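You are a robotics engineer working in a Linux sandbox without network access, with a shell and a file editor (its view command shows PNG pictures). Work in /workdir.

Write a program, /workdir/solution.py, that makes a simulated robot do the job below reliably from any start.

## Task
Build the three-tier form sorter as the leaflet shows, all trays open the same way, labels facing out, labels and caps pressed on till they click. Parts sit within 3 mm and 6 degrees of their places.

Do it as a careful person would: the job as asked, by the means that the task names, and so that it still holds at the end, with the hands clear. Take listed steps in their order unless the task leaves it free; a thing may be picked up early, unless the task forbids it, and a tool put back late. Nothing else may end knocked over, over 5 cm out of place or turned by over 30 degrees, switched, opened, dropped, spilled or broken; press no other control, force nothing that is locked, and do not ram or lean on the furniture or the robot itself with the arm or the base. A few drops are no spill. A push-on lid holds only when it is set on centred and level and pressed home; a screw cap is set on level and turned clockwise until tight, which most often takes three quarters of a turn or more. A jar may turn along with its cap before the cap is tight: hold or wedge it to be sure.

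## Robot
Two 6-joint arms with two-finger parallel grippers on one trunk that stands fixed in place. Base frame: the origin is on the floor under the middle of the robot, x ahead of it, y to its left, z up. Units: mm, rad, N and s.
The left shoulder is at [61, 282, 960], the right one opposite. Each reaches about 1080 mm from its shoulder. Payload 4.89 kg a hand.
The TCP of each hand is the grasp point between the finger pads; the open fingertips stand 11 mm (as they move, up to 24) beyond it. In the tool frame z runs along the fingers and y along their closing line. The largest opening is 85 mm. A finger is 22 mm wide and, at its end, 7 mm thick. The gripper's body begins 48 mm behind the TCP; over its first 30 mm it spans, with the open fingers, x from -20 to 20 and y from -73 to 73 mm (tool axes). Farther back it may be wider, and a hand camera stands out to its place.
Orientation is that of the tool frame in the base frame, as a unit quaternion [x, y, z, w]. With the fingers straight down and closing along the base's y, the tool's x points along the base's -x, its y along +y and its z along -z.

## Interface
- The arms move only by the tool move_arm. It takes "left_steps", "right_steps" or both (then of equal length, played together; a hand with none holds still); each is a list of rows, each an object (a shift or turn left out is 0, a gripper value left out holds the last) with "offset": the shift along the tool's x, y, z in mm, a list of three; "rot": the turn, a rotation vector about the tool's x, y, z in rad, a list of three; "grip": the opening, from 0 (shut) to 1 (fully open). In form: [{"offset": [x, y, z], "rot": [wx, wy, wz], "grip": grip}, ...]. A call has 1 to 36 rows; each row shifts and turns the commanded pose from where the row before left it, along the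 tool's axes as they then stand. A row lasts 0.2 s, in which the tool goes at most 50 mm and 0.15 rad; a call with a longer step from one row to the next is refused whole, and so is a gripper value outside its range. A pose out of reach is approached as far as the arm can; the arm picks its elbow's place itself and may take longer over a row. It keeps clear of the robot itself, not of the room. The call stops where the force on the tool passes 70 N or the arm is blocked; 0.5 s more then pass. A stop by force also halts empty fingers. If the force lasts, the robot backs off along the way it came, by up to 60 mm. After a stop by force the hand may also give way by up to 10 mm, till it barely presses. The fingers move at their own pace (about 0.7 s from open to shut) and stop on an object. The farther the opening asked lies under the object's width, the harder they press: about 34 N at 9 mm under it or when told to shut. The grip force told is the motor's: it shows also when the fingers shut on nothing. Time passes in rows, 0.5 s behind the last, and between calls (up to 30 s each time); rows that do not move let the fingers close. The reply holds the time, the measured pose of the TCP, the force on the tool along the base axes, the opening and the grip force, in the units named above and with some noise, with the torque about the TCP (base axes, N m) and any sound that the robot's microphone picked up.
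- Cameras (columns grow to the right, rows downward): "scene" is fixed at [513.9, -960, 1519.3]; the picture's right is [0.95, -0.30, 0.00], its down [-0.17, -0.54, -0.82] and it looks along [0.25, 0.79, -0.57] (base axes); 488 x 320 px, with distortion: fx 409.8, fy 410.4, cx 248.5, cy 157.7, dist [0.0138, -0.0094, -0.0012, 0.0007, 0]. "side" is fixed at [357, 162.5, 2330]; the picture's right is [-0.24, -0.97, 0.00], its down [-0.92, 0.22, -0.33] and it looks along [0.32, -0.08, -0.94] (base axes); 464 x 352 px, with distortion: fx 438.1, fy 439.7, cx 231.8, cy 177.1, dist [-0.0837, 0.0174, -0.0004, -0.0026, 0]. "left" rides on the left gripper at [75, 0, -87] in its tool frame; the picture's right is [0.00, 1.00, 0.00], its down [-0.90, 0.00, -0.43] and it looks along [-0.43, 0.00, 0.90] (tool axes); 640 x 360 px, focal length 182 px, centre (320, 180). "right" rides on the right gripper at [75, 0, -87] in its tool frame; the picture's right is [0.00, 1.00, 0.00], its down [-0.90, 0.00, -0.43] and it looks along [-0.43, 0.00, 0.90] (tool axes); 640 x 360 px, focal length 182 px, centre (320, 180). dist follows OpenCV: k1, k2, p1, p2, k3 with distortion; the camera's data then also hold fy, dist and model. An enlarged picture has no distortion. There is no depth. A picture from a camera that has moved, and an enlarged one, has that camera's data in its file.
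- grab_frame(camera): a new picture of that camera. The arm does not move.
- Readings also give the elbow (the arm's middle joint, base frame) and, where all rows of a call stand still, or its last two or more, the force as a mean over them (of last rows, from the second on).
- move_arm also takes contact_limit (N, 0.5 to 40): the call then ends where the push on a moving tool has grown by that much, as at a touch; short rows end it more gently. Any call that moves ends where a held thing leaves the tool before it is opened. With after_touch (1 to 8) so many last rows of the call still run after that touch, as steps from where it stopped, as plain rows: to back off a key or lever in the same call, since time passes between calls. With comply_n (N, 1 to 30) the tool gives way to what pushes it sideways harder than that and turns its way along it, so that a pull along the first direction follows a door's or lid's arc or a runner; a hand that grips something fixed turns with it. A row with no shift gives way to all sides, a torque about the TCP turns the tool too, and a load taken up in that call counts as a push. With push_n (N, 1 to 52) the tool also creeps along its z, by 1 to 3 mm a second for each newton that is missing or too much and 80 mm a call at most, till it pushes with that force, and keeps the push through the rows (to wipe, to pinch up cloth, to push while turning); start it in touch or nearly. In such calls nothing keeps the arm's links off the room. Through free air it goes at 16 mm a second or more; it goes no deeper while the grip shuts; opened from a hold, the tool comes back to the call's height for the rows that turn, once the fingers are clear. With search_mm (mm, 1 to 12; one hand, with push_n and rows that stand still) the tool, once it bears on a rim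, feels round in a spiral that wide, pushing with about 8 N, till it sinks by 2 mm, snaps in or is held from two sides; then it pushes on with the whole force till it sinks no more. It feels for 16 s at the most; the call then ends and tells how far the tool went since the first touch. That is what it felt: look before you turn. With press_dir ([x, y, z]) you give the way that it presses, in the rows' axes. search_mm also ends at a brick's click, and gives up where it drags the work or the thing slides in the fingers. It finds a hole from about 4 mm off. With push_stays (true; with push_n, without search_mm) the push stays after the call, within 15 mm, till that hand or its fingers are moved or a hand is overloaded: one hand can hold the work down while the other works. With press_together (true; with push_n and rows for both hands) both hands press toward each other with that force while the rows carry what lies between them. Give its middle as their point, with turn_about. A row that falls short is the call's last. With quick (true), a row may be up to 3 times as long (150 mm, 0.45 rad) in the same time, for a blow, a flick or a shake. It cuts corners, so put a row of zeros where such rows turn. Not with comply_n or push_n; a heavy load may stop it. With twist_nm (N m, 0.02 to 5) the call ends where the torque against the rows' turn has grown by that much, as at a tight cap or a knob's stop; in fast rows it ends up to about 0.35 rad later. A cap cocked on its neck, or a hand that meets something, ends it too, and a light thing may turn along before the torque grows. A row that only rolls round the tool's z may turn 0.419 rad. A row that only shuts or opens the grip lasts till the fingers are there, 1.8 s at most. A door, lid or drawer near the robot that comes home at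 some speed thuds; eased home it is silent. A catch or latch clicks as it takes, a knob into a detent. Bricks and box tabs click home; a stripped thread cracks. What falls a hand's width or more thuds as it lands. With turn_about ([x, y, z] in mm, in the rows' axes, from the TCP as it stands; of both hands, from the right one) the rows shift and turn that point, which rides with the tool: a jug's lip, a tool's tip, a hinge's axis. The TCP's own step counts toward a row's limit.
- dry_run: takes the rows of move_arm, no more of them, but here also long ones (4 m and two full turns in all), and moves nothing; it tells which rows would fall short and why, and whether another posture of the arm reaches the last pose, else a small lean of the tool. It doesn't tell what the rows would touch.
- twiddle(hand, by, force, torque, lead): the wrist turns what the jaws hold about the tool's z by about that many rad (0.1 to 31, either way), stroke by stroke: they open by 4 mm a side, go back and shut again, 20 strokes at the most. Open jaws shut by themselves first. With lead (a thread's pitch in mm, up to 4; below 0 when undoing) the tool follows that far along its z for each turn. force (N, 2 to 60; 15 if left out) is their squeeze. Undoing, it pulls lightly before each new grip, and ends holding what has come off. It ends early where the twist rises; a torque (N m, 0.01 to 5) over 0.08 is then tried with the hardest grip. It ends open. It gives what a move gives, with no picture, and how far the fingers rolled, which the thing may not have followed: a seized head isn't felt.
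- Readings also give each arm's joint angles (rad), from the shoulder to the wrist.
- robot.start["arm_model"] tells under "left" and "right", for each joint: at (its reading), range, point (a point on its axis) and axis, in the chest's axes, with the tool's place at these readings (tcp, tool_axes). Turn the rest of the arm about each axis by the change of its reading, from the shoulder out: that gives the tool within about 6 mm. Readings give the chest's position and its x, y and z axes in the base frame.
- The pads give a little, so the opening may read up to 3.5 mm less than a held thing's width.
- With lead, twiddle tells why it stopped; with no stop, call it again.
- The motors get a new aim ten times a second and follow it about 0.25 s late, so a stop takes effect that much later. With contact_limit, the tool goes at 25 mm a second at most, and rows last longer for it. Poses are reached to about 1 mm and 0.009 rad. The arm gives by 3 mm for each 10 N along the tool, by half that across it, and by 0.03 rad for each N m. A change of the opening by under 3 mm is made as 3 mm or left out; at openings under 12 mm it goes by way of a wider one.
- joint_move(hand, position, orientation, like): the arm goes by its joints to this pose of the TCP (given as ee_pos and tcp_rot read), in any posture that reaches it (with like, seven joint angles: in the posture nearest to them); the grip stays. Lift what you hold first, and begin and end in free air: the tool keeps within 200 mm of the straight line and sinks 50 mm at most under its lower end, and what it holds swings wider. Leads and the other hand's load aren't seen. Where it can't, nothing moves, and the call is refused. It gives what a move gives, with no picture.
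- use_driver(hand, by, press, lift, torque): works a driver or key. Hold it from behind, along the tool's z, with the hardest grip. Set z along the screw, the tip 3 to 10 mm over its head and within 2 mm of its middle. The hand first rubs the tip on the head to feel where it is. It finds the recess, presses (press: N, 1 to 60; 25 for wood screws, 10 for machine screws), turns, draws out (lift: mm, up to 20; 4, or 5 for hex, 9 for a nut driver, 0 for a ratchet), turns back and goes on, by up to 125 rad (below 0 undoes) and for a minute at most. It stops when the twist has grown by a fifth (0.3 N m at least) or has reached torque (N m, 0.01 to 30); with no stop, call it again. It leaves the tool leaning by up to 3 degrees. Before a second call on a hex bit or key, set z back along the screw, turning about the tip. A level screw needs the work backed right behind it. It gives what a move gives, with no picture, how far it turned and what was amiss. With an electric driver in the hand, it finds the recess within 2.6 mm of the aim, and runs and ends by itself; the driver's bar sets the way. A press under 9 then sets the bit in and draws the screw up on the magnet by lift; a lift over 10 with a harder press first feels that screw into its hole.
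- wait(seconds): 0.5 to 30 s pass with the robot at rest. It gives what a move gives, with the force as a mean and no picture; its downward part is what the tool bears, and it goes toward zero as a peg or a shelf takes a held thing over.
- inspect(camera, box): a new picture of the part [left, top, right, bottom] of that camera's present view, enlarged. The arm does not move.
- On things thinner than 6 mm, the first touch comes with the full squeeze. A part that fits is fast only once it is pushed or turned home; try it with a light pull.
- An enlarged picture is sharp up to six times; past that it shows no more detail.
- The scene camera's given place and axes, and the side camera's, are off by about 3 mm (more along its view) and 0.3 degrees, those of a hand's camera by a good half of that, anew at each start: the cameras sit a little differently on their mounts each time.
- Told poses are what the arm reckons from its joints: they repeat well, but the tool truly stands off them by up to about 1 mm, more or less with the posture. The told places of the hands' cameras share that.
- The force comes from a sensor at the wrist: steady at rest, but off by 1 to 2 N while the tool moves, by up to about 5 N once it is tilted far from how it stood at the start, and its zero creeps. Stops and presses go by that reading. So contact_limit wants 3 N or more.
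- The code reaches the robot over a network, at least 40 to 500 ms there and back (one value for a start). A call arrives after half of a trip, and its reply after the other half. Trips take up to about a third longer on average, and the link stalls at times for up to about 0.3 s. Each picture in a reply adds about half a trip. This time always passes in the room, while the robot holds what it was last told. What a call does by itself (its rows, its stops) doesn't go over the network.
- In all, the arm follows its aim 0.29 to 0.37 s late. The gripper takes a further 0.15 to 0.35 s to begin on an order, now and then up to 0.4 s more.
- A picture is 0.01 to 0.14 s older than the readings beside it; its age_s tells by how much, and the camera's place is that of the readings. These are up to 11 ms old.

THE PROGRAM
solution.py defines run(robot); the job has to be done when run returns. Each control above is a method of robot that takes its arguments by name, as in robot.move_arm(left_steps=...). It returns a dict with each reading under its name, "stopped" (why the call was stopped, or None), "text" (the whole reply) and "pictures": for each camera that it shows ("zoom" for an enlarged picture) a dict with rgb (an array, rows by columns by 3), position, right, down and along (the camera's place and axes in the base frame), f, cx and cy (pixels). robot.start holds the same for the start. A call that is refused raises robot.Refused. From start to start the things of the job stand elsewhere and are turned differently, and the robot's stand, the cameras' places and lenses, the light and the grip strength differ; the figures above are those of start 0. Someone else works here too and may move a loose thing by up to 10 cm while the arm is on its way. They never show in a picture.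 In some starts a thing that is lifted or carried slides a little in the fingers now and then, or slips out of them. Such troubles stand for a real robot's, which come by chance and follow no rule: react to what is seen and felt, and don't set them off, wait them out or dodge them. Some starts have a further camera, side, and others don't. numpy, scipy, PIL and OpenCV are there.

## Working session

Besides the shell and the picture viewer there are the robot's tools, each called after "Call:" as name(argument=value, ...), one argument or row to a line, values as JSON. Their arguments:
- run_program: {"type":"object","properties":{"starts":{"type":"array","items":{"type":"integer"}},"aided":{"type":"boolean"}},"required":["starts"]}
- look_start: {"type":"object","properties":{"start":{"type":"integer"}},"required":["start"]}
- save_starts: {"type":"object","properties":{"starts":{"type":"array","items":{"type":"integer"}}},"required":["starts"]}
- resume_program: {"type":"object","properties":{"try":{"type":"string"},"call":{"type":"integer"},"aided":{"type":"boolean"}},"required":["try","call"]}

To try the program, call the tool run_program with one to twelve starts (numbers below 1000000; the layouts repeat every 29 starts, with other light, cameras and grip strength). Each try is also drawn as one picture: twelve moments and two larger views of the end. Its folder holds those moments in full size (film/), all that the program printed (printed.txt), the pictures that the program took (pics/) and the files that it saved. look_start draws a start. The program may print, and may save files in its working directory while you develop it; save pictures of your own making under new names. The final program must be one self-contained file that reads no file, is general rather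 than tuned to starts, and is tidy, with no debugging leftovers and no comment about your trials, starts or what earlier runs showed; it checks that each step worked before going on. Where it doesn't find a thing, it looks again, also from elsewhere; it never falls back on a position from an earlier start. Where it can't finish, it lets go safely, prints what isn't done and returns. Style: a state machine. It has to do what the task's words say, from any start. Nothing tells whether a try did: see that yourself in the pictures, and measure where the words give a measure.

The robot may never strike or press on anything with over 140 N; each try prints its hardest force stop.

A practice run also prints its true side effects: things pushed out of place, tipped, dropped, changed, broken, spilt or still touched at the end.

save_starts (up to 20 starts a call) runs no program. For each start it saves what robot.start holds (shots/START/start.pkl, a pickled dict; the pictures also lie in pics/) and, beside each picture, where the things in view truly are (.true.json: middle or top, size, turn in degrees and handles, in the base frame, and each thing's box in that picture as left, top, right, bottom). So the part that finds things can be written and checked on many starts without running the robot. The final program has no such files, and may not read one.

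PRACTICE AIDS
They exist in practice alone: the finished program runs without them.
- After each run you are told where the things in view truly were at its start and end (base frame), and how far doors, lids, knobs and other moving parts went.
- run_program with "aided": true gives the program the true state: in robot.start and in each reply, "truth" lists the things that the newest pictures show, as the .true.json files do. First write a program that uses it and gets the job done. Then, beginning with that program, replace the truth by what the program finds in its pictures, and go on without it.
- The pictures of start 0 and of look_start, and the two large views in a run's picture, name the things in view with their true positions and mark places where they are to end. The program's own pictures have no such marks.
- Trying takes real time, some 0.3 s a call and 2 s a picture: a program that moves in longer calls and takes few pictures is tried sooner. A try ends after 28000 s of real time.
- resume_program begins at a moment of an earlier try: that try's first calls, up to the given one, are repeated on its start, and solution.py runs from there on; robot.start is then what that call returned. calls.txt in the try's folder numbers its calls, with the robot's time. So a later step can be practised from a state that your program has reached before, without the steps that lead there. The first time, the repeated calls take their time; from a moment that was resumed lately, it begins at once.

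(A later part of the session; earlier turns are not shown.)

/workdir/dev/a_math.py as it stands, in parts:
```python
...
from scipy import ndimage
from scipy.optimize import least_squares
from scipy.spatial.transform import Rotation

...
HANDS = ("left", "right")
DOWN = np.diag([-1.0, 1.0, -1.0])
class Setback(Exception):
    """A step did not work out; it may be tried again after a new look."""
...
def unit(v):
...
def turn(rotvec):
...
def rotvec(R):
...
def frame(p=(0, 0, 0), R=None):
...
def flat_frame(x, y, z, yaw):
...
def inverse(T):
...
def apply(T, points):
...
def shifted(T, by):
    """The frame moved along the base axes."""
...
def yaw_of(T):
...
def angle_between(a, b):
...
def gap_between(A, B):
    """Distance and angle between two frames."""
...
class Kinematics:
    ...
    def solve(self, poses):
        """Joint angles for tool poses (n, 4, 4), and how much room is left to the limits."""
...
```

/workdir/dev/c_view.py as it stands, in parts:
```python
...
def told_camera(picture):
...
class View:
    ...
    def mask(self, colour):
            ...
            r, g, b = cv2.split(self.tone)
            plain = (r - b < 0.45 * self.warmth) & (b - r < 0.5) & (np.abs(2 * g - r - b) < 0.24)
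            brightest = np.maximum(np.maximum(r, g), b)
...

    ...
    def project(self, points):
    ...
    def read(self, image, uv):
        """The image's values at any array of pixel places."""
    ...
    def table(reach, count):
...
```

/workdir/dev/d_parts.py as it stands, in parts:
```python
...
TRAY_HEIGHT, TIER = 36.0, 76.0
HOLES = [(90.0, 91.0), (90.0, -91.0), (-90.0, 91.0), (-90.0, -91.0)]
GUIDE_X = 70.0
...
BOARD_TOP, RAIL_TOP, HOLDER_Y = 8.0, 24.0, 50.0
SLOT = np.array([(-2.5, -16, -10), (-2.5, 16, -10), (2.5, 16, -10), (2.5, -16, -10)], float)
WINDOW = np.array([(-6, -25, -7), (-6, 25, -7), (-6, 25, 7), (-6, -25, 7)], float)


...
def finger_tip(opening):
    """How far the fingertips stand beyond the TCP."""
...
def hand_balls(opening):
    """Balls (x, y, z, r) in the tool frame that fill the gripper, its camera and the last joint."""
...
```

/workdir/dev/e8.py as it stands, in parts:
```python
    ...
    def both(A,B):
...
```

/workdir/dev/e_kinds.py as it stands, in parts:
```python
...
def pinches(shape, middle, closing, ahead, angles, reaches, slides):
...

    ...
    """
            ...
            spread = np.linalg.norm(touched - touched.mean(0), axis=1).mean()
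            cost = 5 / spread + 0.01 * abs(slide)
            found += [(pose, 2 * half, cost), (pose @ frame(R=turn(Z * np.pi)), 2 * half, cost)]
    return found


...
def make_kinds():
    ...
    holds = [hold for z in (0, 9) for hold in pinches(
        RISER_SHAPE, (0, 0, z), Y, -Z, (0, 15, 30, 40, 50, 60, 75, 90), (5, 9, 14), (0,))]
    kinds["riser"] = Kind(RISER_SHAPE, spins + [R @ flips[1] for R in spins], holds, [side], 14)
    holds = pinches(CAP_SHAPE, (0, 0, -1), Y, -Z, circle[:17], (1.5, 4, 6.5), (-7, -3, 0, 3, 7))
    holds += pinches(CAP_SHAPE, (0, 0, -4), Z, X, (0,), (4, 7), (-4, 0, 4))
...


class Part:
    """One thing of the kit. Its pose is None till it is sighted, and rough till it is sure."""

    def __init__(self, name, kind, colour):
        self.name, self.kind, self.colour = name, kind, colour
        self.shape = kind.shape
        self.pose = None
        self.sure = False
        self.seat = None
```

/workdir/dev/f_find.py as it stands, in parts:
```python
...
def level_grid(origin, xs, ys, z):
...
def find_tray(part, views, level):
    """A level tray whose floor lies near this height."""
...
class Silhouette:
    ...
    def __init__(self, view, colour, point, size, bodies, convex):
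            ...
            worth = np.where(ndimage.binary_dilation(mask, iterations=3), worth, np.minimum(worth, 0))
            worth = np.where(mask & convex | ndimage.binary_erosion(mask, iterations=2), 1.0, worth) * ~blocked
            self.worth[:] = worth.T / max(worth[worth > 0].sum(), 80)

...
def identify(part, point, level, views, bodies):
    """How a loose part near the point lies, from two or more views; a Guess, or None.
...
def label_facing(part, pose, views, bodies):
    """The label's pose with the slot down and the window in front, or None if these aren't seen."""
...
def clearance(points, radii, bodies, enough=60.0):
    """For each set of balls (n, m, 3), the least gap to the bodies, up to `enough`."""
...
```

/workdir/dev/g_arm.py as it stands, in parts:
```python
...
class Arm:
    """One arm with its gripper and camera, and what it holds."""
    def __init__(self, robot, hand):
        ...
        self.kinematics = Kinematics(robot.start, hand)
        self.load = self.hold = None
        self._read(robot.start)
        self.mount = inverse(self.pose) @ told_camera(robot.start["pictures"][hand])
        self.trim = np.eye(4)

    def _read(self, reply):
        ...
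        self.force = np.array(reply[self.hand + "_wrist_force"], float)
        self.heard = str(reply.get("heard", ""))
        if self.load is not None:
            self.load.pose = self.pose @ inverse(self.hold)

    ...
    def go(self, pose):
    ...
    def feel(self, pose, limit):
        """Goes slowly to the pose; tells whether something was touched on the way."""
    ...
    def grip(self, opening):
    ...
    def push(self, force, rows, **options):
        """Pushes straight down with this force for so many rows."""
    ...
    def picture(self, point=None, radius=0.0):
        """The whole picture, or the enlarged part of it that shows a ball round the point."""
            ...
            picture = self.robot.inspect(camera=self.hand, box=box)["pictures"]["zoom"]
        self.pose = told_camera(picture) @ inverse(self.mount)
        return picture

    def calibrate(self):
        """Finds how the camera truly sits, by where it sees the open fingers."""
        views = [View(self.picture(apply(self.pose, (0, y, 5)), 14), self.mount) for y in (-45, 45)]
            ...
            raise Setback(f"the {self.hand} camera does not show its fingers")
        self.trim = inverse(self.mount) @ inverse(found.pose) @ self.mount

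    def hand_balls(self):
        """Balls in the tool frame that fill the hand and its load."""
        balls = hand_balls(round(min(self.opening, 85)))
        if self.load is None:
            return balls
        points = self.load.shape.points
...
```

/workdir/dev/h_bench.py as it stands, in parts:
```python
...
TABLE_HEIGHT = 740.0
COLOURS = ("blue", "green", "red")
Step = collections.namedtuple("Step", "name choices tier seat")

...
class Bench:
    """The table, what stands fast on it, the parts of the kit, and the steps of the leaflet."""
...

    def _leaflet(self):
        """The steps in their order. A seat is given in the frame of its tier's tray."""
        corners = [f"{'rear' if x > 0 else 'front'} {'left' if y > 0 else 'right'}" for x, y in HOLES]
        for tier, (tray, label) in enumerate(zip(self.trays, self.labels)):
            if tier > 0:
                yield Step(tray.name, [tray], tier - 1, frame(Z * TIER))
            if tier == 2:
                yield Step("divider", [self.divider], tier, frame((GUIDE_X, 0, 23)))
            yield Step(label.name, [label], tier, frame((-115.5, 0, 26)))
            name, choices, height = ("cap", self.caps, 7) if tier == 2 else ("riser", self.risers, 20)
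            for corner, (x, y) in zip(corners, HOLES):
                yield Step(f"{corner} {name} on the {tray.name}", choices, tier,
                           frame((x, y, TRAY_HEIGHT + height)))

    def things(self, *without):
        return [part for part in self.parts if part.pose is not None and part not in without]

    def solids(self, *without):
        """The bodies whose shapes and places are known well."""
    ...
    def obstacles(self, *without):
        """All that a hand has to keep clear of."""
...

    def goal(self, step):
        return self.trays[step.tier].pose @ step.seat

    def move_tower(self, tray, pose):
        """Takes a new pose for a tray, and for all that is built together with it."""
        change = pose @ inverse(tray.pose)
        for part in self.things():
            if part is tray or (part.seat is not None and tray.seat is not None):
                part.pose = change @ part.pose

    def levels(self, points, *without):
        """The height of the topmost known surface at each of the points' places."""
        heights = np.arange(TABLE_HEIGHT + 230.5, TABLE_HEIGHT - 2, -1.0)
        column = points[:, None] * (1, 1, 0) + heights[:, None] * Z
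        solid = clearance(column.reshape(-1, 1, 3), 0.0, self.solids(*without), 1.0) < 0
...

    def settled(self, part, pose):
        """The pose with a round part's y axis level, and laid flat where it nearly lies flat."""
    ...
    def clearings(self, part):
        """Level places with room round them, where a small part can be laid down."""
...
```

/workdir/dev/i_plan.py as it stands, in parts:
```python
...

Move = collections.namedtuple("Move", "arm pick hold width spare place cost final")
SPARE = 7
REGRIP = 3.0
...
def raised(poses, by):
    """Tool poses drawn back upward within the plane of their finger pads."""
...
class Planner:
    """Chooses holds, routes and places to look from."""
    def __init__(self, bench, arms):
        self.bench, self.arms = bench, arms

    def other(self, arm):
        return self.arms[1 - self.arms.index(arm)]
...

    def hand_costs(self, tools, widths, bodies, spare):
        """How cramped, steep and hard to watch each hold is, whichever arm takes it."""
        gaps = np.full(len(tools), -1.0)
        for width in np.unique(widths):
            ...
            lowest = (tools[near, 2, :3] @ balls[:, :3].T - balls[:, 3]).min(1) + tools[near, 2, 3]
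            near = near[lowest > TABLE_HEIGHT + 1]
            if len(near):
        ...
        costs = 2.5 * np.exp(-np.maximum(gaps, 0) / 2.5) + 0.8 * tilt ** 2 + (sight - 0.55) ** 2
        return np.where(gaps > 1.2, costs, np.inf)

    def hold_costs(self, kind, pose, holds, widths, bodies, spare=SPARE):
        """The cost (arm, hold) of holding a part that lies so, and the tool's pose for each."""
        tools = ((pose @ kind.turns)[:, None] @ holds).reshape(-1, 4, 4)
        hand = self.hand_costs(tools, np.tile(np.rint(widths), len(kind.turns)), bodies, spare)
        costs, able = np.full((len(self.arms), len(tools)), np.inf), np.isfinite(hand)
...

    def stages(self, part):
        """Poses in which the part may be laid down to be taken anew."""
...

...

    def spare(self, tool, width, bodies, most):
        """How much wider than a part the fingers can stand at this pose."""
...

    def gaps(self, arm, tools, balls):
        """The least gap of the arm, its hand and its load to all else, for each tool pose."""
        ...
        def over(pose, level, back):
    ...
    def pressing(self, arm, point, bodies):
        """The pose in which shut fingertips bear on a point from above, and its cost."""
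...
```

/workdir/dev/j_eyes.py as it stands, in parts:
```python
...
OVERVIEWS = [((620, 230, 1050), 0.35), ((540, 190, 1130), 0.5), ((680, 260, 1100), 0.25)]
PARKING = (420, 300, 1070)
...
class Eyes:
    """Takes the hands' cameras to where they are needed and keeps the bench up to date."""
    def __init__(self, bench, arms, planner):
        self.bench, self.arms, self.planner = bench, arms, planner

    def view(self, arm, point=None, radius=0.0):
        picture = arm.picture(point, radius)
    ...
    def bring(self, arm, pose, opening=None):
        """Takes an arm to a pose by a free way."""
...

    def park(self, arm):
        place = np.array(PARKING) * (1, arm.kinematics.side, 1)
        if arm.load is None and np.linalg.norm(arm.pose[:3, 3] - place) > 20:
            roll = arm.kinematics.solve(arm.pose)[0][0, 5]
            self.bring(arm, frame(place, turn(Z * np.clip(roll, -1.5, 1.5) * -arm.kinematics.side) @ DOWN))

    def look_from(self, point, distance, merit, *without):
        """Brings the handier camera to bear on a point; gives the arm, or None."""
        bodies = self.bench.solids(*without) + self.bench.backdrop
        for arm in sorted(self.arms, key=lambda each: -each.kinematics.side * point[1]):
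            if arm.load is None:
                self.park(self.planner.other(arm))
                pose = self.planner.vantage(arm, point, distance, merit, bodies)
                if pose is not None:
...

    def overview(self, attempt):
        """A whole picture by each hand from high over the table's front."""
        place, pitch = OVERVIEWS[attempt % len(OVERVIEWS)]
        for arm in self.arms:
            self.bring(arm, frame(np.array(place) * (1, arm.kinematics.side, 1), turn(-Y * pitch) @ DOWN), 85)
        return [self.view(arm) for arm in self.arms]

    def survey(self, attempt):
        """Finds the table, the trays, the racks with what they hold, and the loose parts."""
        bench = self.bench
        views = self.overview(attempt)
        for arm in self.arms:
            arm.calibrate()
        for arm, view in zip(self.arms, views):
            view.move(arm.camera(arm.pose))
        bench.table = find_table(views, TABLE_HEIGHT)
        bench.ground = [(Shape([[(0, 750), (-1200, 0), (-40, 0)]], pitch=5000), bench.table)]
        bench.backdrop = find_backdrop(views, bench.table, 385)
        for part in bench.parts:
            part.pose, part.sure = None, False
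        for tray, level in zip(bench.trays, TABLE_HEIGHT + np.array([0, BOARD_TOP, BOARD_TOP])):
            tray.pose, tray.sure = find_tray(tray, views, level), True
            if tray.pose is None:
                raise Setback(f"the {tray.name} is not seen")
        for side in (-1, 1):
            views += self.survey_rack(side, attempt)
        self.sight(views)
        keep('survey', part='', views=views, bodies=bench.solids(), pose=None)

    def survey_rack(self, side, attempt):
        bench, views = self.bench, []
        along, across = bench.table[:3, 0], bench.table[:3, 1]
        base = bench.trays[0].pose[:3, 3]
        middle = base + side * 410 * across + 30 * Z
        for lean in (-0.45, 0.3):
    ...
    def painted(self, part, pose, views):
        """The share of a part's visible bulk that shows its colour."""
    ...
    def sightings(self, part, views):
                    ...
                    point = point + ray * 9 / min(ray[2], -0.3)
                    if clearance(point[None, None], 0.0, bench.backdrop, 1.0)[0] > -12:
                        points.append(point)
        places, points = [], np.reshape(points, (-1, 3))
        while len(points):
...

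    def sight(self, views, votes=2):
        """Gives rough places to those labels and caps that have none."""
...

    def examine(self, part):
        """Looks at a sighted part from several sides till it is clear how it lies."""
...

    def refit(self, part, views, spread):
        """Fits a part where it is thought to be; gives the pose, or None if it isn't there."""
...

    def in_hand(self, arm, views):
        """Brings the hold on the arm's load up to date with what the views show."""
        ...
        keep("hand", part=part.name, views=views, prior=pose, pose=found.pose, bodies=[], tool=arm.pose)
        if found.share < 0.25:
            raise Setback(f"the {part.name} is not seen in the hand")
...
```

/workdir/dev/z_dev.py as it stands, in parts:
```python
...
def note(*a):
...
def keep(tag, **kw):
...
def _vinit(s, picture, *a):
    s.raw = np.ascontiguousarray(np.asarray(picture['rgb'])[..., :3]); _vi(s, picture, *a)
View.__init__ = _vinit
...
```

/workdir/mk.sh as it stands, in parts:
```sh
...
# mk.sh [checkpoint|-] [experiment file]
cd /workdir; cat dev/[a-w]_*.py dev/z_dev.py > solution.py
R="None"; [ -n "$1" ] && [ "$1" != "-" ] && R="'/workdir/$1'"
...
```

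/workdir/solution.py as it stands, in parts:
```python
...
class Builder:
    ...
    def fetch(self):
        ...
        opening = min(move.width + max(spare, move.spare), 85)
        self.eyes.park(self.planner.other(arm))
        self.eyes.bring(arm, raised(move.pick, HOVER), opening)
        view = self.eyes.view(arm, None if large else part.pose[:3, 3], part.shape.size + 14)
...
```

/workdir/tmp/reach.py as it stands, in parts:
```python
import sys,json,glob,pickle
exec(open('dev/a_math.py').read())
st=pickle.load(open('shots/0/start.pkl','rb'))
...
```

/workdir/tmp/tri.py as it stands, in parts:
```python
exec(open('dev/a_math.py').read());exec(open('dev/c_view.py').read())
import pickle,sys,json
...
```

View /workdir/tmp/a.png

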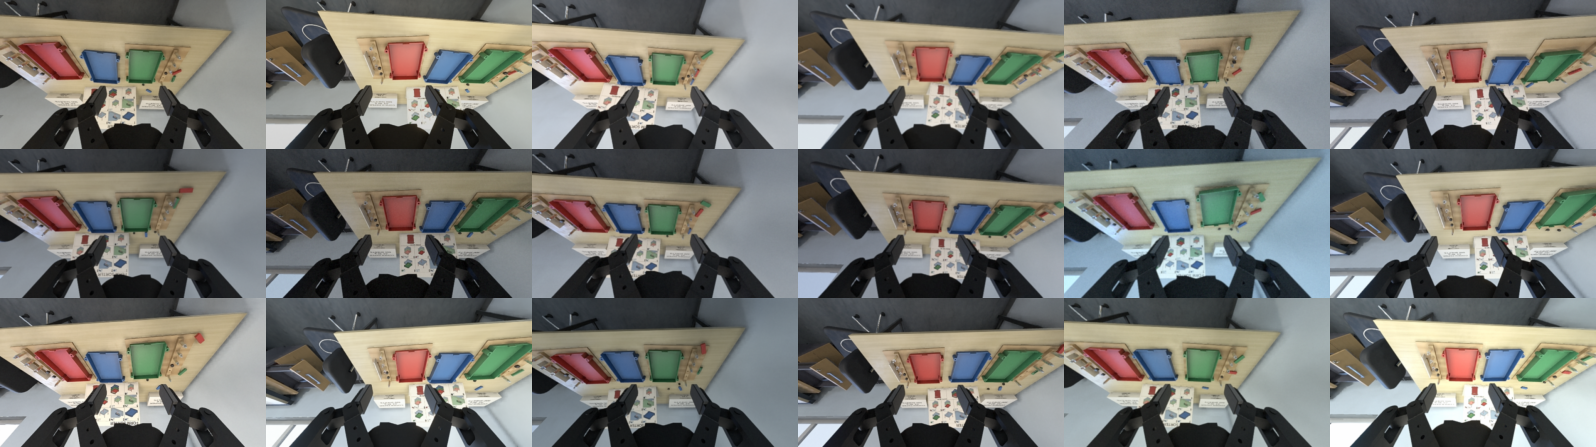

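```bash
cd /workdir; python3 - <<'E'
exec(open('tmp/sub.py').read())
sub('dev/c_view.py','(b - r < 0.5) &','(b - r < 0.38) &')
sub('dev/f_find.py',"""            worth = np.where(mask & convex | ndimage.binary_erosion(mask, iterations=2), 1.0, worth) * ~blocked
""","""            core = ndimage.binary_erosion(ndimage.binary_dilation(mask, iterations=3), iterations=5)
            worth = np.where(mask if convex else core, 1.0, worth) * ~blocked
""")
sub('dev/d_parts.py',"""SLOT = np.array([(-2.5, -16, -10), (-2.5, 16, -10), (2.5, 16, -10), (2.5, -16, -10)], float)
WINDOW = np.array([(-6, -25, -7), (-6, 25, -7), (-6, 25, 7), (-6, -25, 7)], float)
""","")
sub('dev/a_math.py',"from scipy.optimize import least_squares\n","")
sub('dev/e_kinds.py',"""            cost = 5 / spread + 0.01 * abs(slide)
""","""            x, _, z = touched.mean(0)
            cost = 3.5 / spread + 3 / min(11 - abs(x), finger_tip(2 * half) - z) + 0.01 * abs(slide)
""","(0, 15, 30, 40, 50, 60, 75, 90), (5, 9, 14), (0,))]","(0, 15, 30, 40, 45, 50, 60), (0, 4, 9, 14), (-5, 0, 5))]",
"(-7, -3, 0, 3, 7))","(-7, -3.5, 0, 3.5, 7))",
'''    """One thing of the kit. Its pose is None till it is sighted, and rough till it is sure."""
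''','''    """One thing of the kit.

    Its pose is None till it is sighted, and rough till it is sure. A doubtful part has been looked
    at, but it is not clear which way round it lies. Its seat is set once it is built in.
    """
''',"""        self.pose = None
        self.sure = False
        self.seat = None
""","""        self.pose = self.seat = None
        self.sure = self.doubtful = self.laid_out = False
        self.last_seen = None

    def lose(self):
        self.last_seen = self.pose[:3, 3].copy()
        self.pose, self.sure = None, False
""")
sub('dev/g_arm.py',"""        self.load = self.hold = None
""","""        self.load = self.hold = None
        self.clicked = False
        self.gains = np.ones(3)
""","""        self.heard = str(reply.get("heard", ""))
""","""        heard = str(reply.get("heard", ""))
        self.clicked |= "snap" in heard or "click" in heard
""","        self.pose = told_camera(picture) @ inverse(self.mount)\n        return picture\n",
"        self.pose = told_camera(picture) @ inverse(self.mount)\n        return dict(picture, rgb=np.asarray(picture[\"rgb\"])[..., :3] * self.gains)\n",
'"""Finds how the camera truly sits, by where it sees the open fingers."""','"""Finds how the camera truly sits and its colour cast, by how it sees the open fingers."""',
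"""        self.trim = inverse(self.mount) @ inverse(found.pose) @ self.mount
""","""        self.trim = inverse(self.mount) @ inverse(found.pose) @ self.mount
        plate = np.array([(11, y, z) for y in (44.5, 46, 47.5) for z in range(-8, 5)], float)
        grey = np.exp(np.median([view.read(view.tone, view.project(apply(found.pose, plate * (1, side, 1))))
                                 for view, side in zip(views, (-1, 1))], (0, 1))) - 14
        self.gains = self.gains * np.clip(grey.mean() / grey, 0.75, 1.33)
        note("gains", self.hand, (100 * self.gains).round(), found.share)
""")
sub('dev/z_dev.py',"np.ascontiguousarray(np.asarray(picture['rgb'])[..., :3])","np.ascontiguousarray(np.asarray(picture['rgb'])[..., :3]).round().clip(0, 255).astype(np.uint8)")
s=open('dev/h_bench.py').read()
a=s.index("    def _leaflet"); b=s.index("    def things")
s=s[:a]+'''    def _leaflet(self):
        """The steps in their order. A seat is given in the frame of the base tray."""
        corners = [f"{'rear' if x > 0 else 'front'} {'left' if y > 0 else 'right'}" for x, y in HOLES]
        for tier, (tray, label) in enumerate(zip(self.trays, self.labels)):
            floor = tier * TIER
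            if tier > 0:
                yield Step(tray.name, [tray], self.trays[tier - 1], frame(Z * floor))
            if tier == 2:
                yield Step("divider", [self.divider], tray, frame((GUIDE_X, 0, floor + 23)))
            yield Step(label.name, [label], tray, frame((-115.5, 0, floor + 26)))
            name, choices, height = ("cap", self.caps, 7) if tier == 2 else ("riser", self.risers, 20)
            for corner, (x, y) in zip(corners, HOLES):
                yield Step(f"{corner} {name} on the {tray.name}", choices, tray,
                           frame((x, y, floor + TRAY_HEIGHT + height)))

'''+s[b:]
a=s.index("    def goal"); b=s.index("    def levels")
s=s[:a]+'''    def goal(self, step):
        return self.trays[0].pose @ step.seat

    def top_tray(self):
        return [tray for tray in self.trays if tray.seat is not None][-1]

    def move_tower(self, pose):
        """Takes a new pose of the topmost built-in tray for all that is built together."""
        base = flat_frame(*pose[:2, 3], TABLE_HEIGHT, yaw_of(pose))
        for part in self.parts:
            if part.seat is not None:
                part.pose = base @ part.seat

'''+s[b:]
s=s.replace('"name choices tier seat"','"name choices support seat"')
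open('dev/h_bench.py','w').write(s)

s=open('dev/i_plan.py').read()
a=s.index("    def stages"); b=s.index("    def spare")
s=s[:a]+'''    def first_costs(self, part, pose, spare):
        """The cost (arm, hold) of each way to pick a part up, and the tool's pose for each."""
        kind = part.kind
        costs, picks = self.hold_costs(kind, pose, kind.holds, kind.widths, self.bench.obstacles(part), spare)
        for miss in self.misses:
            costs += 3 * (np.abs(picks - miss) < frame((6, 6, 6), 0.15) + 0.01).all((2, 3))
        return costs + kind.costs, picks

    def stages(self, part, rests):
        """Poses in which the part may be laid down to be taken anew."""
        spots, found = self.bench.clearings(part), []
        for y in (300, 60, -250) if len(spots) else ():
            spot = spots[np.hypot(spots[:, 0] - 620, 0.5 * (spots[:, 1] - y)).argmin()]
            found += [flat_frame(*spot, yaw) @ rest for rest in rests
                      for yaw in yaw_of(self.bench.table) + np.arange(12) * np.pi / 6]
        return found

    def plan(self, part, goal):
        """The first move of the cheapest way to bring a part to its goal, or None.

        Where the direct way is poor, the part may be laid down and taken anew, several times over.
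        """
        kind, bodies = part.kind, self.bench.obstacles(part)
        first, picks = self.first_costs(part, part.pose, SPARE)
        last = to_go = self.hold_costs(kind, goal, kind.holds, kind.widths, bodies)[0]
        stages = self.stages(part, kind.rests) if (first + last).min() > 7 and part.shape.size < 100 else []
        if stages:
            costs = np.array([self.hold_costs(kind, stage, kind.holds, kind.widths, bodies)[0]
                              for stage in stages])
            for _ in range(3):
                onward = (costs + kind.costs + to_go).min((1, 2)) + REGRIP
                by_way = costs + onward[:, None, None]
                to_go = np.minimum(last, by_way.min(0))
        a, h = np.unravel_index((first + to_go).argmin(), first.shape)
        note("plan", part.name, first[a, h], to_go[a, h], (first + last).min(), kind.costs[h])
        if not np.isfinite(first[a, h] + to_go[a, h]):
            return None
        final = last[a, h] <= to_go[a, h]
        return Move(self.arms[a], picks[a, h], inverse(part.pose) @ picks[a, h], kind.widths[h], SPARE,
                    first[a, h], goal if final else stages[by_way[:, a, h].argmin()], final)

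    def fishing(self, part):
        """A rough move that only takes a small part out into the open, or None.

        The fingers shut on it as it lies, so it may turn between them.
        """
        kind, middle, moves = part.kind, part.pose[:3, 3], []
        if part in self.bench.caps:
            options = [(frame(middle + Z), 17, 0.0)]
        else:
            options = [(frame(middle, turn(Z * skew) @ part.pose[:3, :3]), SPARE + round(35 * abs(skew)),
                        6 * abs(skew)) for skew in (0, -0.25, 0.25, -0.5, 0.5)]
        for pose, spare, penalty in options:
            costs, picks = self.first_costs(part, pose, spare)
            a, h = np.unravel_index((costs + kind.costs).argmin(), costs.shape)
            if np.isfinite(costs[a, h]):
                moves.append(Move(self.arms[a], picks[a, h], inverse(pose) @ picks[a, h], kind.widths[h],
                                  spare, costs[a, h] + penalty, None, False))
        note("fishing", part.name, *[move.risk for move in moves])
        return min(moves, key=lambda move: move.risk, default=None)

    def placing(self, arm, places):
        """The best of these places for the arm's load, turned as suits the hold; or None."""
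        part, k = arm.load, self.arms.index(arm)
        bodies, best = self.bench.obstacles(part), (np.inf, None)
        for place in places:
            costs, tools = self.hold_costs(part.kind, place, arm.hold[None], [arm.opening], bodies, margin=-0.5)
            if costs[k, 0] < best[0]:
                best = costs[k, 0], tools[k, 0] @ inverse(arm.hold)
        return best[1]

    def laying(self, arm):
        """A pose in the open for the arm's load, leaning as it does now; or None."""
        part, balls = arm.load, arm.hand_balls()
        lowest = (apply(arm.pose, balls[:, :3])[:, 2] - balls[:, 3]).min()
        return self.placing(arm, self.stages(part, [frame(Z * (part.pose[2, 3] - lowest + 1), part.pose[:3, :3])]))

'''+s[b:]
open('dev/i_plan.py','w').write(s)
sub('dev/i_plan.py','"arm pick hold width spare place cost final"','"arm pick hold width spare risk place final"',
"        self.bench, self.arms = bench, arms\n","        self.bench, self.arms = bench, arms\n        self.misses = []\n",
"def hand_costs(self, tools, widths, bodies, spare):","def hand_costs(self, tools, widths, bodies, spare, margin):",
"lowest > TABLE_HEIGHT + 1]","lowest > TABLE_HEIGHT + margin]","gaps > 1.2, costs","gaps > margin, costs","np.full(len(tools), -1.0)","np.full(len(tools), -9.0)",
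"bodies, spare=SPARE):","bodies, spare=SPARE, margin=1.2):","len(kind.turns)), bodies, spare)","len(kind.turns)), bodies, spare, margin)")

s=open('dev/j_eyes.py').read()
a=s.index("    def park"); b=s.index("    def look_from")
s=s[:a]+'''    def park(self, arm):
        """Takes an arm out of the way; a load keeps its lean."""
        place = np.array(PARKING) * (1, arm.kinematics.side, 1)
        if np.linalg.norm(arm.pose[:3, 3] - place) > 20:
            roll = arm.kinematics.solve(arm.pose)[0][0, 5]
            upright = turn(Z * np.clip(roll, -1.5, 1.5) * -arm.kinematics.side) @ DOWN
            self.bring(arm, frame(place, upright) if arm.load is None
                       else frame(place + (190, 0, -60), arm.pose[:3, :3]))

'''+s[b:]
s=s.replace("""                self.park(self.planner.other(arm))
""","""                if self.planner.other(arm).load is None:
                    self.park(self.planner.other(arm))
""")
a=s.index("    def overview"); b=s.index("        bench.table = find_table")
s=s[:a]+'''    def overview(self, attempt):
        """Takes each free hand high over the table's front; gives these arms."""
        place, pitch = OVERVIEWS[attempt % len(OVERVIEWS)]
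        for arm in sorted(self.arms, key=lambda each: each.load is None):
            if arm.load is None:
                self.bring(arm, frame(np.array(place) * (1, arm.kinematics.side, 1), turn(-Y * pitch) @ DOWN), 85)
            else:
                self.park(arm)
        return [arm for arm in self.arms if arm.load is None]

    def review(self, attempt):
        """Makes sure where the tower and the loose trays stand."""
        bench = self.bench
        views = [self.view(arm) for arm in self.overview(attempt)]
        for tray in bench.trays[bench.trays.index(bench.top_tray()):]:
            if any(arm.load is tray for arm in self.arms):
                continue
            pose = tray.pose if tray.pose is None else self.refit(tray, views, (3, 3, 0.5, 0, 0, 0.02))
            if pose is None:
                level = BOARD_TOP if tray.seat is None else tray.seat[2, 3]
                pose = find_tray(tray, views, TABLE_HEIGHT + level)
            if pose is None:
                raise Setback(f"the {tray.name} is not seen")
            tray.pose, tray.sure = pose, True
            if tray.seat is not None:
                bench.move_tower(pose)

    def survey(self, attempt):
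        """Finds the table, the trays, the racks with what they hold, and the loose parts."""
        bench = self.bench
        for arm in self.overview(attempt):
            arm.calibrate()
        views = [self.view(arm) for arm in self.arms]
'''+s[b:]
s=s.replace("""                    if clearance(point[None, None], 0.0, bench.backdrop, 1.0)[0] > -12:
                        points.append(point)
""","""                    if (clearance(point[None, None], 0.0, bench.backdrop, 1.0)[0] > -12
                            and all(np.linalg.norm(point - dud) > 12 for dud in self.duds)):
                        points.append(point)
""").replace("""        self.bench, self.arms, self.planner = bench, arms, planner
""","""        self.bench, self.arms, self.planner = bench, arms, planner
        self.duds = []
""")
a=s.index("    def examine"); b=s.index("    def refit")
s=s[:a]+'''    def search(self, parts):
        """Looks for any of these parts, first where one was last seen and then all over the table."""
        bench = self.bench
        spots = level_grid(bench.table, (110, 330), np.arange(-1080, -100, 190), 10).reshape(-1, 3)
        near = [part.last_seen * (1, 1, 0) + Z * (TABLE_HEIGHT + 10) for part in parts if part.last_seen is not None]
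        middle = near[0] if near else apply(bench.table, (250, -250, 0))
        for spot in near[:1] + sorted(spots, key=lambda spot: np.linalg.norm(spot - middle)):
            views = []
            for lean in (-0.35, 0.35):
                wanted = unit(Z + lean * bench.table[:3, 0] + 0.15 * np.sign(spot[1]) * Y)
                arm = self.look_from(spot, 280, lambda way: 6 * way @ wanted)
                if arm is not None:
                    views.append(self.view(arm, spot, 135))
            self.sight(views, 1)
            keep("search", part=parts[0].name, views=views, bodies=bench.solids(), pose=None)
            if any(part.pose is not None for part in parts):
                return
        self.duds = []
        raise Setback(f"no {parts[0].name} is found")

    def examine(self, part):
        """Looks at a sighted part from several sides, till it is clear how it lies or that it isn't there."""
        bench, views, guess = self.bench, [], None
        point = part.pose[:3, 3].copy()

        def merit(way):
            apart = min([angle_between(way, view.eye - point) for view in views] + [0.9])
            sideways = 0.0 if guess is None else abs(way @ guess.pose[:3, 2])
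            return 2 * apart + sideways - 2 * abs(angle_between(way, Z) - 0.62)

        for _ in range(5):
            arm = self.look_from(point, 185, merit, part)
            if arm is None:
                break
            views.append(self.view(arm, point, 62))
            if len(views) >= 3:
                guess = self.recognise(part, views)
                if guess is None or not part.doubtful:
                    break
        keep("examine", part=part.name, point=point, views=views, bodies=bench.solids(part), pose=part.pose)
        if guess is None:
            self.duds.append(point)
            part.lose()
        self.sight(views)
        for other in bench.things():
            if not other.sure and np.linalg.norm(other.pose[:3, 3] - point) < 50:
                self.recognise(other, views)
                other.sure = other.sure and not other.doubtful

    def recognise(self, part, views):
        """Takes the pose that the views show for a sighted part; gives the Guess, or None."""
        bench, point = self.bench, part.pose[:3, 3]
        bodies = bench.solids(part)
        guess = identify(part, point, bench.levels(point[None], part)[0], views, bodies)
        if guess is None or guess.merit < 1.5:
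            note("unrecognised", part.name, point, guess and guess.merit)
            part.sure = False
            return None
        pose = bench.settled(part, guess.pose)
        if part in bench.labels:
            facing = label_facing(part, pose, views, bodies)
            pose, part.doubtful = (pose, True) if facing is None else (facing, False)
        else:
            square = np.abs(pose[2, :3]).max() > 0.9999
            part.doubtful = guess.margin < 0.12 or not (square or part.laid_out)
        part.pose, part.sure = pose, True
        note("recognised", part.name, part.pose, guess.merit, guess.margin, guess.flat, part.doubtful)
        return guess

'''+s[b:]
s=s.replace("if found.share < 0.25:","if found.share < 0.35:")
open('dev/j_eyes.py','w').write(s)
E
cat > dev/k_work.py <<'E'


# ------------------------------------------------------- the state machine

HOVER = 45.0
MOST_SETBACKS, MOST_MOVES, MOST_SEARCHES = 8, 12, 10


class Builder:
    """Works through the leaflet. Each state is a method that returns the next state."""

    def __init__(self, robot):
        self.robot = robot
        self.bench = Bench()
        self.arms = [Arm(robot, hand) for hand in HANDS]
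        self.planner = Planner(self.bench, self.arms)
        self.eyes = Eyes(self.bench, self.arms, self.planner)
        self.todo = list(self.bench.steps)
        self.setbacks = self.moves = self.searches = self.tries = 0
        self.part = self.move = self.origin = self.place = None

    def run(self, state):
        while state is not None:
            checkpoint(self, state)
            try:
                state = state()
            except (Setback, self.robot.Refused) as setback:
                print(f"Setback: {setback}")
                note("SETBACK", setback)
                self.setbacks += 1
                state = self.recover if self.setbacks <= MOST_SETBACKS else self.give_up

    def survey(self):
        self.eyes.survey(self.setbacks)
        self.bench.trays[0].seat, self.setbacks = np.eye(4), 0
        return self.choose

    def choose(self):
        """Picks the part for the next step and plans its next move."""
        if not self.todo:
            return self.finish
        if self.moves > MOST_MOVES or self.searches > MOST_SEARCHES:
            return self.give_up
        bench, step = self.bench, self.todo[0]
        goal = bench.goal(step)
        known = [part for part in step.choices if part.seat is None and part.pose is not None]
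        if not known:
            return self.search
        aside = goal[:3, 3] + 4 * (goal[1, 3] - bench.trays[0].pose[1, 3]) * Y
        for self.part in sorted(known, key=lambda part: np.linalg.norm(part.pose[:3, 3] - aside)):
            part = self.part
            if not part.sure:
                return self.examine
            move = None if part.doubtful else self.planner.plan(part, goal)
            if move is None or move.risk > 4:
                for other in bench.things():
                    if not other.sure and gap_between(other.pose, part.pose)[0] < 50 + other.shape.size:
                        self.part = other
                        return self.examine
                if part.shape.size < 40 and (move is None or not part.laid_out):
                    rough = self.planner.fishing(part)
                    if move is None or (rough is not None and rough.risk < move.risk - 2.5):
                        move = rough
            if move is not None:
                note("move", step.name, move.arm.hand, move.risk, move.width, move.final, move.pick, move.place)
                self.move, self.tries = move, 0
                self.moves += 1
                return self.fetch
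        for part in known:
            part.sure = part in bench.trays
        raise Setback(f"no way is found to take the {step.name}")

    def search(self):
        self.searches += 1
        missing = [part for part in self.todo[0].choices if part.pose is None]
        if missing[0] in self.bench.trays:
            self.eyes.review(self.searches)
        else:
            self.eyes.search(missing)
        return self.choose

    def examine(self):
        self.eyes.examine(self.part)
        return self.choose

    def fetch(self):
        """Looks at the part once more from right over it, grips it and lifts it."""
        part, move, arm = self.part, self.move, self.move.arm
        large, rough = part.shape.size > 50, move.place is None
        spare = self.planner.spare(move.pick, move.width, self.bench.obstacles(part), 24)
        opening = min(move.width + max(spare, move.spare), 85)
        self.eyes.park(self.planner.other(arm))
        self.eyes.bring(arm, raised(move.pick, HOVER), opening)
        view = self.eyes.view(arm, None if large else part.pose[:3, 3], part.shape.size + 14)
        upright_rod = len(part.shape.rods) == len(part.shape.pieces) and abs(part.pose[2, 2]) > 0.99
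        found = self.eyes.refit(part, [view], (3, 3, 0.4, 0.005, 0.005, 0.02 if large else 0.1 * (not upright_rod)))
        if found is None and not (part.doubtful and self.eyes.painted(part, part.pose, [view]) > 0.7):
            part.sure = False
            raise Setback(f"the {part.name} is not where it was")
        found = part.pose if found is None else found
        pick, part.pose, self.origin = found @ inverse(part.pose) @ move.pick, found, found
        arm.go(raised(pick, 22))
        met = arm.feel(pick, 8)
        miss = inverse(pick) @ arm.pose
        if not met:
            arm.grip(0)
        note("gripped", met, miss[:3, 3], rotvec(miss[:3, :3]), arm.opening, arm.force)
        if met or abs(arm.opening - move.width) > (7 if rough else 1.8):
            self.planner.misses.append(move.pick)
            part.sure = False
            arm.grip(opening)
            arm.go(raised(pick, HOVER))
            raise Setback(f"the {part.name} was not gripped as meant")
        arm.load, arm.hold = part, move.hold @ frame(miss[:3, 3] * (1, 0, 1), turn(Y * rotvec(miss[:3, :3])))
        arm.go(shifted(arm.pose, Z * 35))
        return self.lay_out if rough else self.carry

    def carry(self):
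        """Brings the part over its place and looks at both."""
        part, move, arm, step = self.part, self.move, self.move.arm, self.todo[0]
        place = self.planner.placing(arm, [self.bench.goal(step) if move.final else move.place])
        if place is None:
            return self.lay_out
        above = Z * (part.kind.entry + 12 if move.final else 25)
        self.eyes.bring(arm, shifted(place, above) @ arm.hold)
        if move.final:
            found = self.eyes.line_up(arm, step.support, self.tries > 0)
            place = found @ inverse(step.support.pose) @ place
            self.bench.move_tower(found)
        else:
            self.eyes.in_hand(arm, [self.eyes.view(arm, place[:3, 3] + 0.6 * above, part.shape.size + 16)])
        self.place = self.planner.placing(arm, [place]) if self.planner.gaps(
            arm, (place @ arm.hold)[None], hand_balls(round(arm.opening)))[0] < -1 else place
        if self.place is None:
            return self.lay_out
        return self.insert if move.final else self.set_down

    def insert(self):
        """Lowers the part into its seat, feeling for the way in where it bears too early."""
        part, arm = self.part, self.move.arm
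        tool, entry = self.place @ arm.hold, part.kind.entry
        self.eyes.bring(arm, shifted(tool, Z * (entry + 4)))
        note("over", arm.pose[:3, 3] - tool[:3, 3], rotvec(arm.pose[:3, :3] @ tool[:3, :3].T), arm.force)
        arm.clicked = False
        touched = arm.feel(shifted(tool, -8 * Z), 6)
        note("down", touched, arm.pose[:3, 3] - tool[:3, 3], rotvec(arm.pose[:3, :3] @ tool[:3, :3].T), arm.force)
        if touched and arm.pose[2, 3] - tool[2, 3] > 3.5:
            arm.push(10, 3, search_mm=4)
            note("searched", arm.pose[:3, 3] - tool[:3, 3], arm.force)
        if not arm.clicked and not (touched and arm.pose[2, 3] - tool[2, 3] < 0.55 * entry):
            arm.go(frame(arm.pose[:3, 3] * (1, 1, 0) + Z * (tool[2, 3] + entry + 12), arm.pose[:3, :3]))
            raise Setback(f"the {part.name} does not go in")
        self.let_go(arm)
        part.pose = self.place
        return self.check

    def lay_out(self):
        """Takes the load to where it can be let go: into the open, or a large part back where it came from."""
        part, arm = self.part, self.move.arm
        small = part in self.bench.labels + self.bench.caps
        self.place = None if small else self.planner.placing(arm, [self.origin])
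        if self.place is None:
            self.place = self.planner.laying(arm)
        if self.place is None:
            raise Setback(f"no room is found for the {part.name}")
        self.move = self.move._replace(place=None, final=False)
        self.eyes.bring(arm, shifted(self.place, Z * (part.kind.entry + 12)) @ arm.hold)
        return self.set_down

    def set_down(self):
        """Lowers the part till it bears, and lets go."""
        part, arm = self.part, self.move.arm
        tool, rough = self.place @ arm.hold, self.move.place is None
        arm.go(shifted(tool, Z * (part.kind.entry + 4 if rough else 4)))
        touched = arm.feel(shifted(tool, -12 * Z), 4)
        note("down", touched, arm.pose[:3, 3] - tool[:3, 3], rotvec(arm.pose[:3, :3] @ tool[:3, :3].T), arm.force)
        self.let_go(arm)
        part.laid_out = True
        if not rough:
            part.pose = self.place
        part.sure = part in self.bench.trays or not (rough or len(part.shape.rods))
        return self.choose

    def let_go(self, arm):
        part, arm.load = arm.load, None
        arm.grip(arm.opening + self.planner.spare(arm.pose, arm.opening, self.bench.obstacles(part), 16))
        arm.go(raised(arm.pose, HOVER))

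    def check(self):
        """Looks whether the part sits in its seat."""
        part, arm = self.part, self.move.arm
        large = part.shape.size > 50
        view = self.eyes.view(arm, None if large else part.pose[:3, 3], part.shape.size + 14)
        found = self.eyes.refit(part, [view], (1.5, 1.5, 2.5, 0.03, 0.03, 0.02))
        if found is None or np.abs(apply(found, part.shape.points) - apply(part.pose, part.shape.points)).max() > 5:
            part.sure = False
            raise Setback(f"the {part.name} is not seen in its seat")
        if part in self.bench.labels + self.bench.caps and not arm.clicked:
            return self.press
        return self.tick

    def press(self):
        """Presses a label or a cap with the shut fingertips, harder each time, till it clicks."""
        part = self.part
        top, bodies = apply(part.pose, Z * part.shape.most[2]), self.bench.obstacles(part)
        tool, cost, arm = min(((*self.planner.pressing(arm, top, bodies), arm) for arm in self.arms),
                              key=lambda option: option[1] + 0.5 * (option[2] is not self.move.arm))
        note("press", arm.hand, tool, cost)
        self.eyes.park(self.planner.other(arm))
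        self.eyes.bring(arm, shifted(tool, 20 * Z), 0)
        arm.grip(0)
        arm.clicked = False
        touched = arm.feel(shifted(tool, -4 * Z), 4)
        note("touch", touched, arm.pose[:3, 3] - tool[:3, 3], arm.force)
        for force in (18, 30, 42, 52, 52):
            if arm.clicked or not touched:
                break
            stopped = arm.push(force, 5)
            note("pushed", force, arm.pose[:3, 3] - tool[:3, 3], arm.force, arm.clicked, stopped)
        arm.go(shifted(tool, 35 * Z))
        if not arm.clicked:
            part.sure = False
            raise Setback(f"the {part.name} does not click")
        return self.tick

    def tick(self):
        step = self.todo.pop(0)
        self.part.pose, self.part.seat = self.bench.goal(step), step.seat
        self.setbacks = self.moves = self.searches = 0
        self.eyes.duds = []
        print(f"Done: {step.name}")
        return self.choose

    def recover(self):
        """Takes stock after a setback and goes on from how things stand."""
        if self.bench.trays[0].seat is None:
            return self.survey
        for arm in self.arms:
            if arm.load is not None:
                arm.grip(0)
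                if arm.opening < 1.5:
                    print(f"The {arm.load.name} has slipped out of the {arm.hand} hand")
                    arm.load.lose()
                    arm.load, self.eyes.duds = None, []
        self.tries += 1
        if self.move is None or self.move.arm.load is None:
            self.eyes.review(self.setbacks - 1)
            return self.choose
        if self.tries > 1:
            self.eyes.review(self.setbacks - 1)
        return self.carry if self.move.place is not None and self.tries <= 3 else self.lay_out

    def finish(self):
        for arm in self.arms:
            self.eyes.park(arm)

    def give_up(self):
        print("Not done:", ", ".join(step.name for step in self.todo))
E
python3 - <<'E'
exec(open('tmp/sub.py').read())
sub('dev/j_eyes.py','''    def in_hand(self''','''    def line_up(self, arm, support, from_aside):
        """Looks at the arm's load over its seat, and gives the pose of the tray that takes it.

        A tray hides its seat from the hand that holds it, so then the other hand looks.
        """
        part, spread = arm.load, (3, 3, 1, 0.004, 0.004, 0.015)
        close, found = [], None
        if part not in self.bench.trays:
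            whole = self.view(arm)
            close = [self.view(arm, part.pose[:3, 3] - Z * (0.4 * part.kind.entry + 5), part.shape.size + 16)]
            found = self.refit(support, [whole, *close], spread)
        if part in self.bench.trays or (from_aside and found is not None):
            aside = self.side_views(arm)
            seen = self.refit(support, aside, spread)
            if seen is not None:
                found = seen if found is None else found
                for view in aside:
                    view.move(found @ inverse(seen) @ view.camera)
                close += aside
        if found is None:
            raise Setback(f"the {support.name} is not where it was")
        self.in_hand(arm, close)
        return found

    def side_views(self, arm):
        """What the other hand sees of this arm's load and of what lies under it."""
        part, along = arm.load, self.bench.table[:3, 0]
        across = -arm.kinematics.side * self.bench.table[:3, 1]
        tray = part in self.bench.trays
        point = part.pose[:3, 3] + (90 * across - 15 * Z) * tray
        wanted = unit(across + 0.8 * Z - 0.3 * along)
        helper = self.look_from(point, 240, lambda way: 5 * way @ wanted, part)
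        if helper is None:
            return []
        if tray:
            return [self.view(helper, point - 30 * across + step * along, 85) for step in (-55, 55)]
        return [self.view(helper), self.view(helper, point, part.shape.size + 25)]

    def in_hand(self''',
"""        for arm in sorted(self.arms, key=lambda each: -each.kinematics.side * point[1]):""","""        for arm in sorted(self.arms, key=lambda each: -each.kinematics.side * point[1]):""")
sub('dev/k_work.py',"""        place = self.planner.placing(arm, [self.bench.goal(step) if move.final else move.place])
""","""        if self.planner.other(arm).load is None:
            self.eyes.park(self.planner.other(arm))
        place = self.planner.placing(arm, [self.bench.goal(step) if move.final else move.place])
""","""        if self.planner.other(arm).load is None:
            self.eyes.park(self.planner.other(arm))
""","""        self.eyes.park(self.planner.other(arm))
""")
E
./mk.sh -
```

```text
2125 solution.py
```

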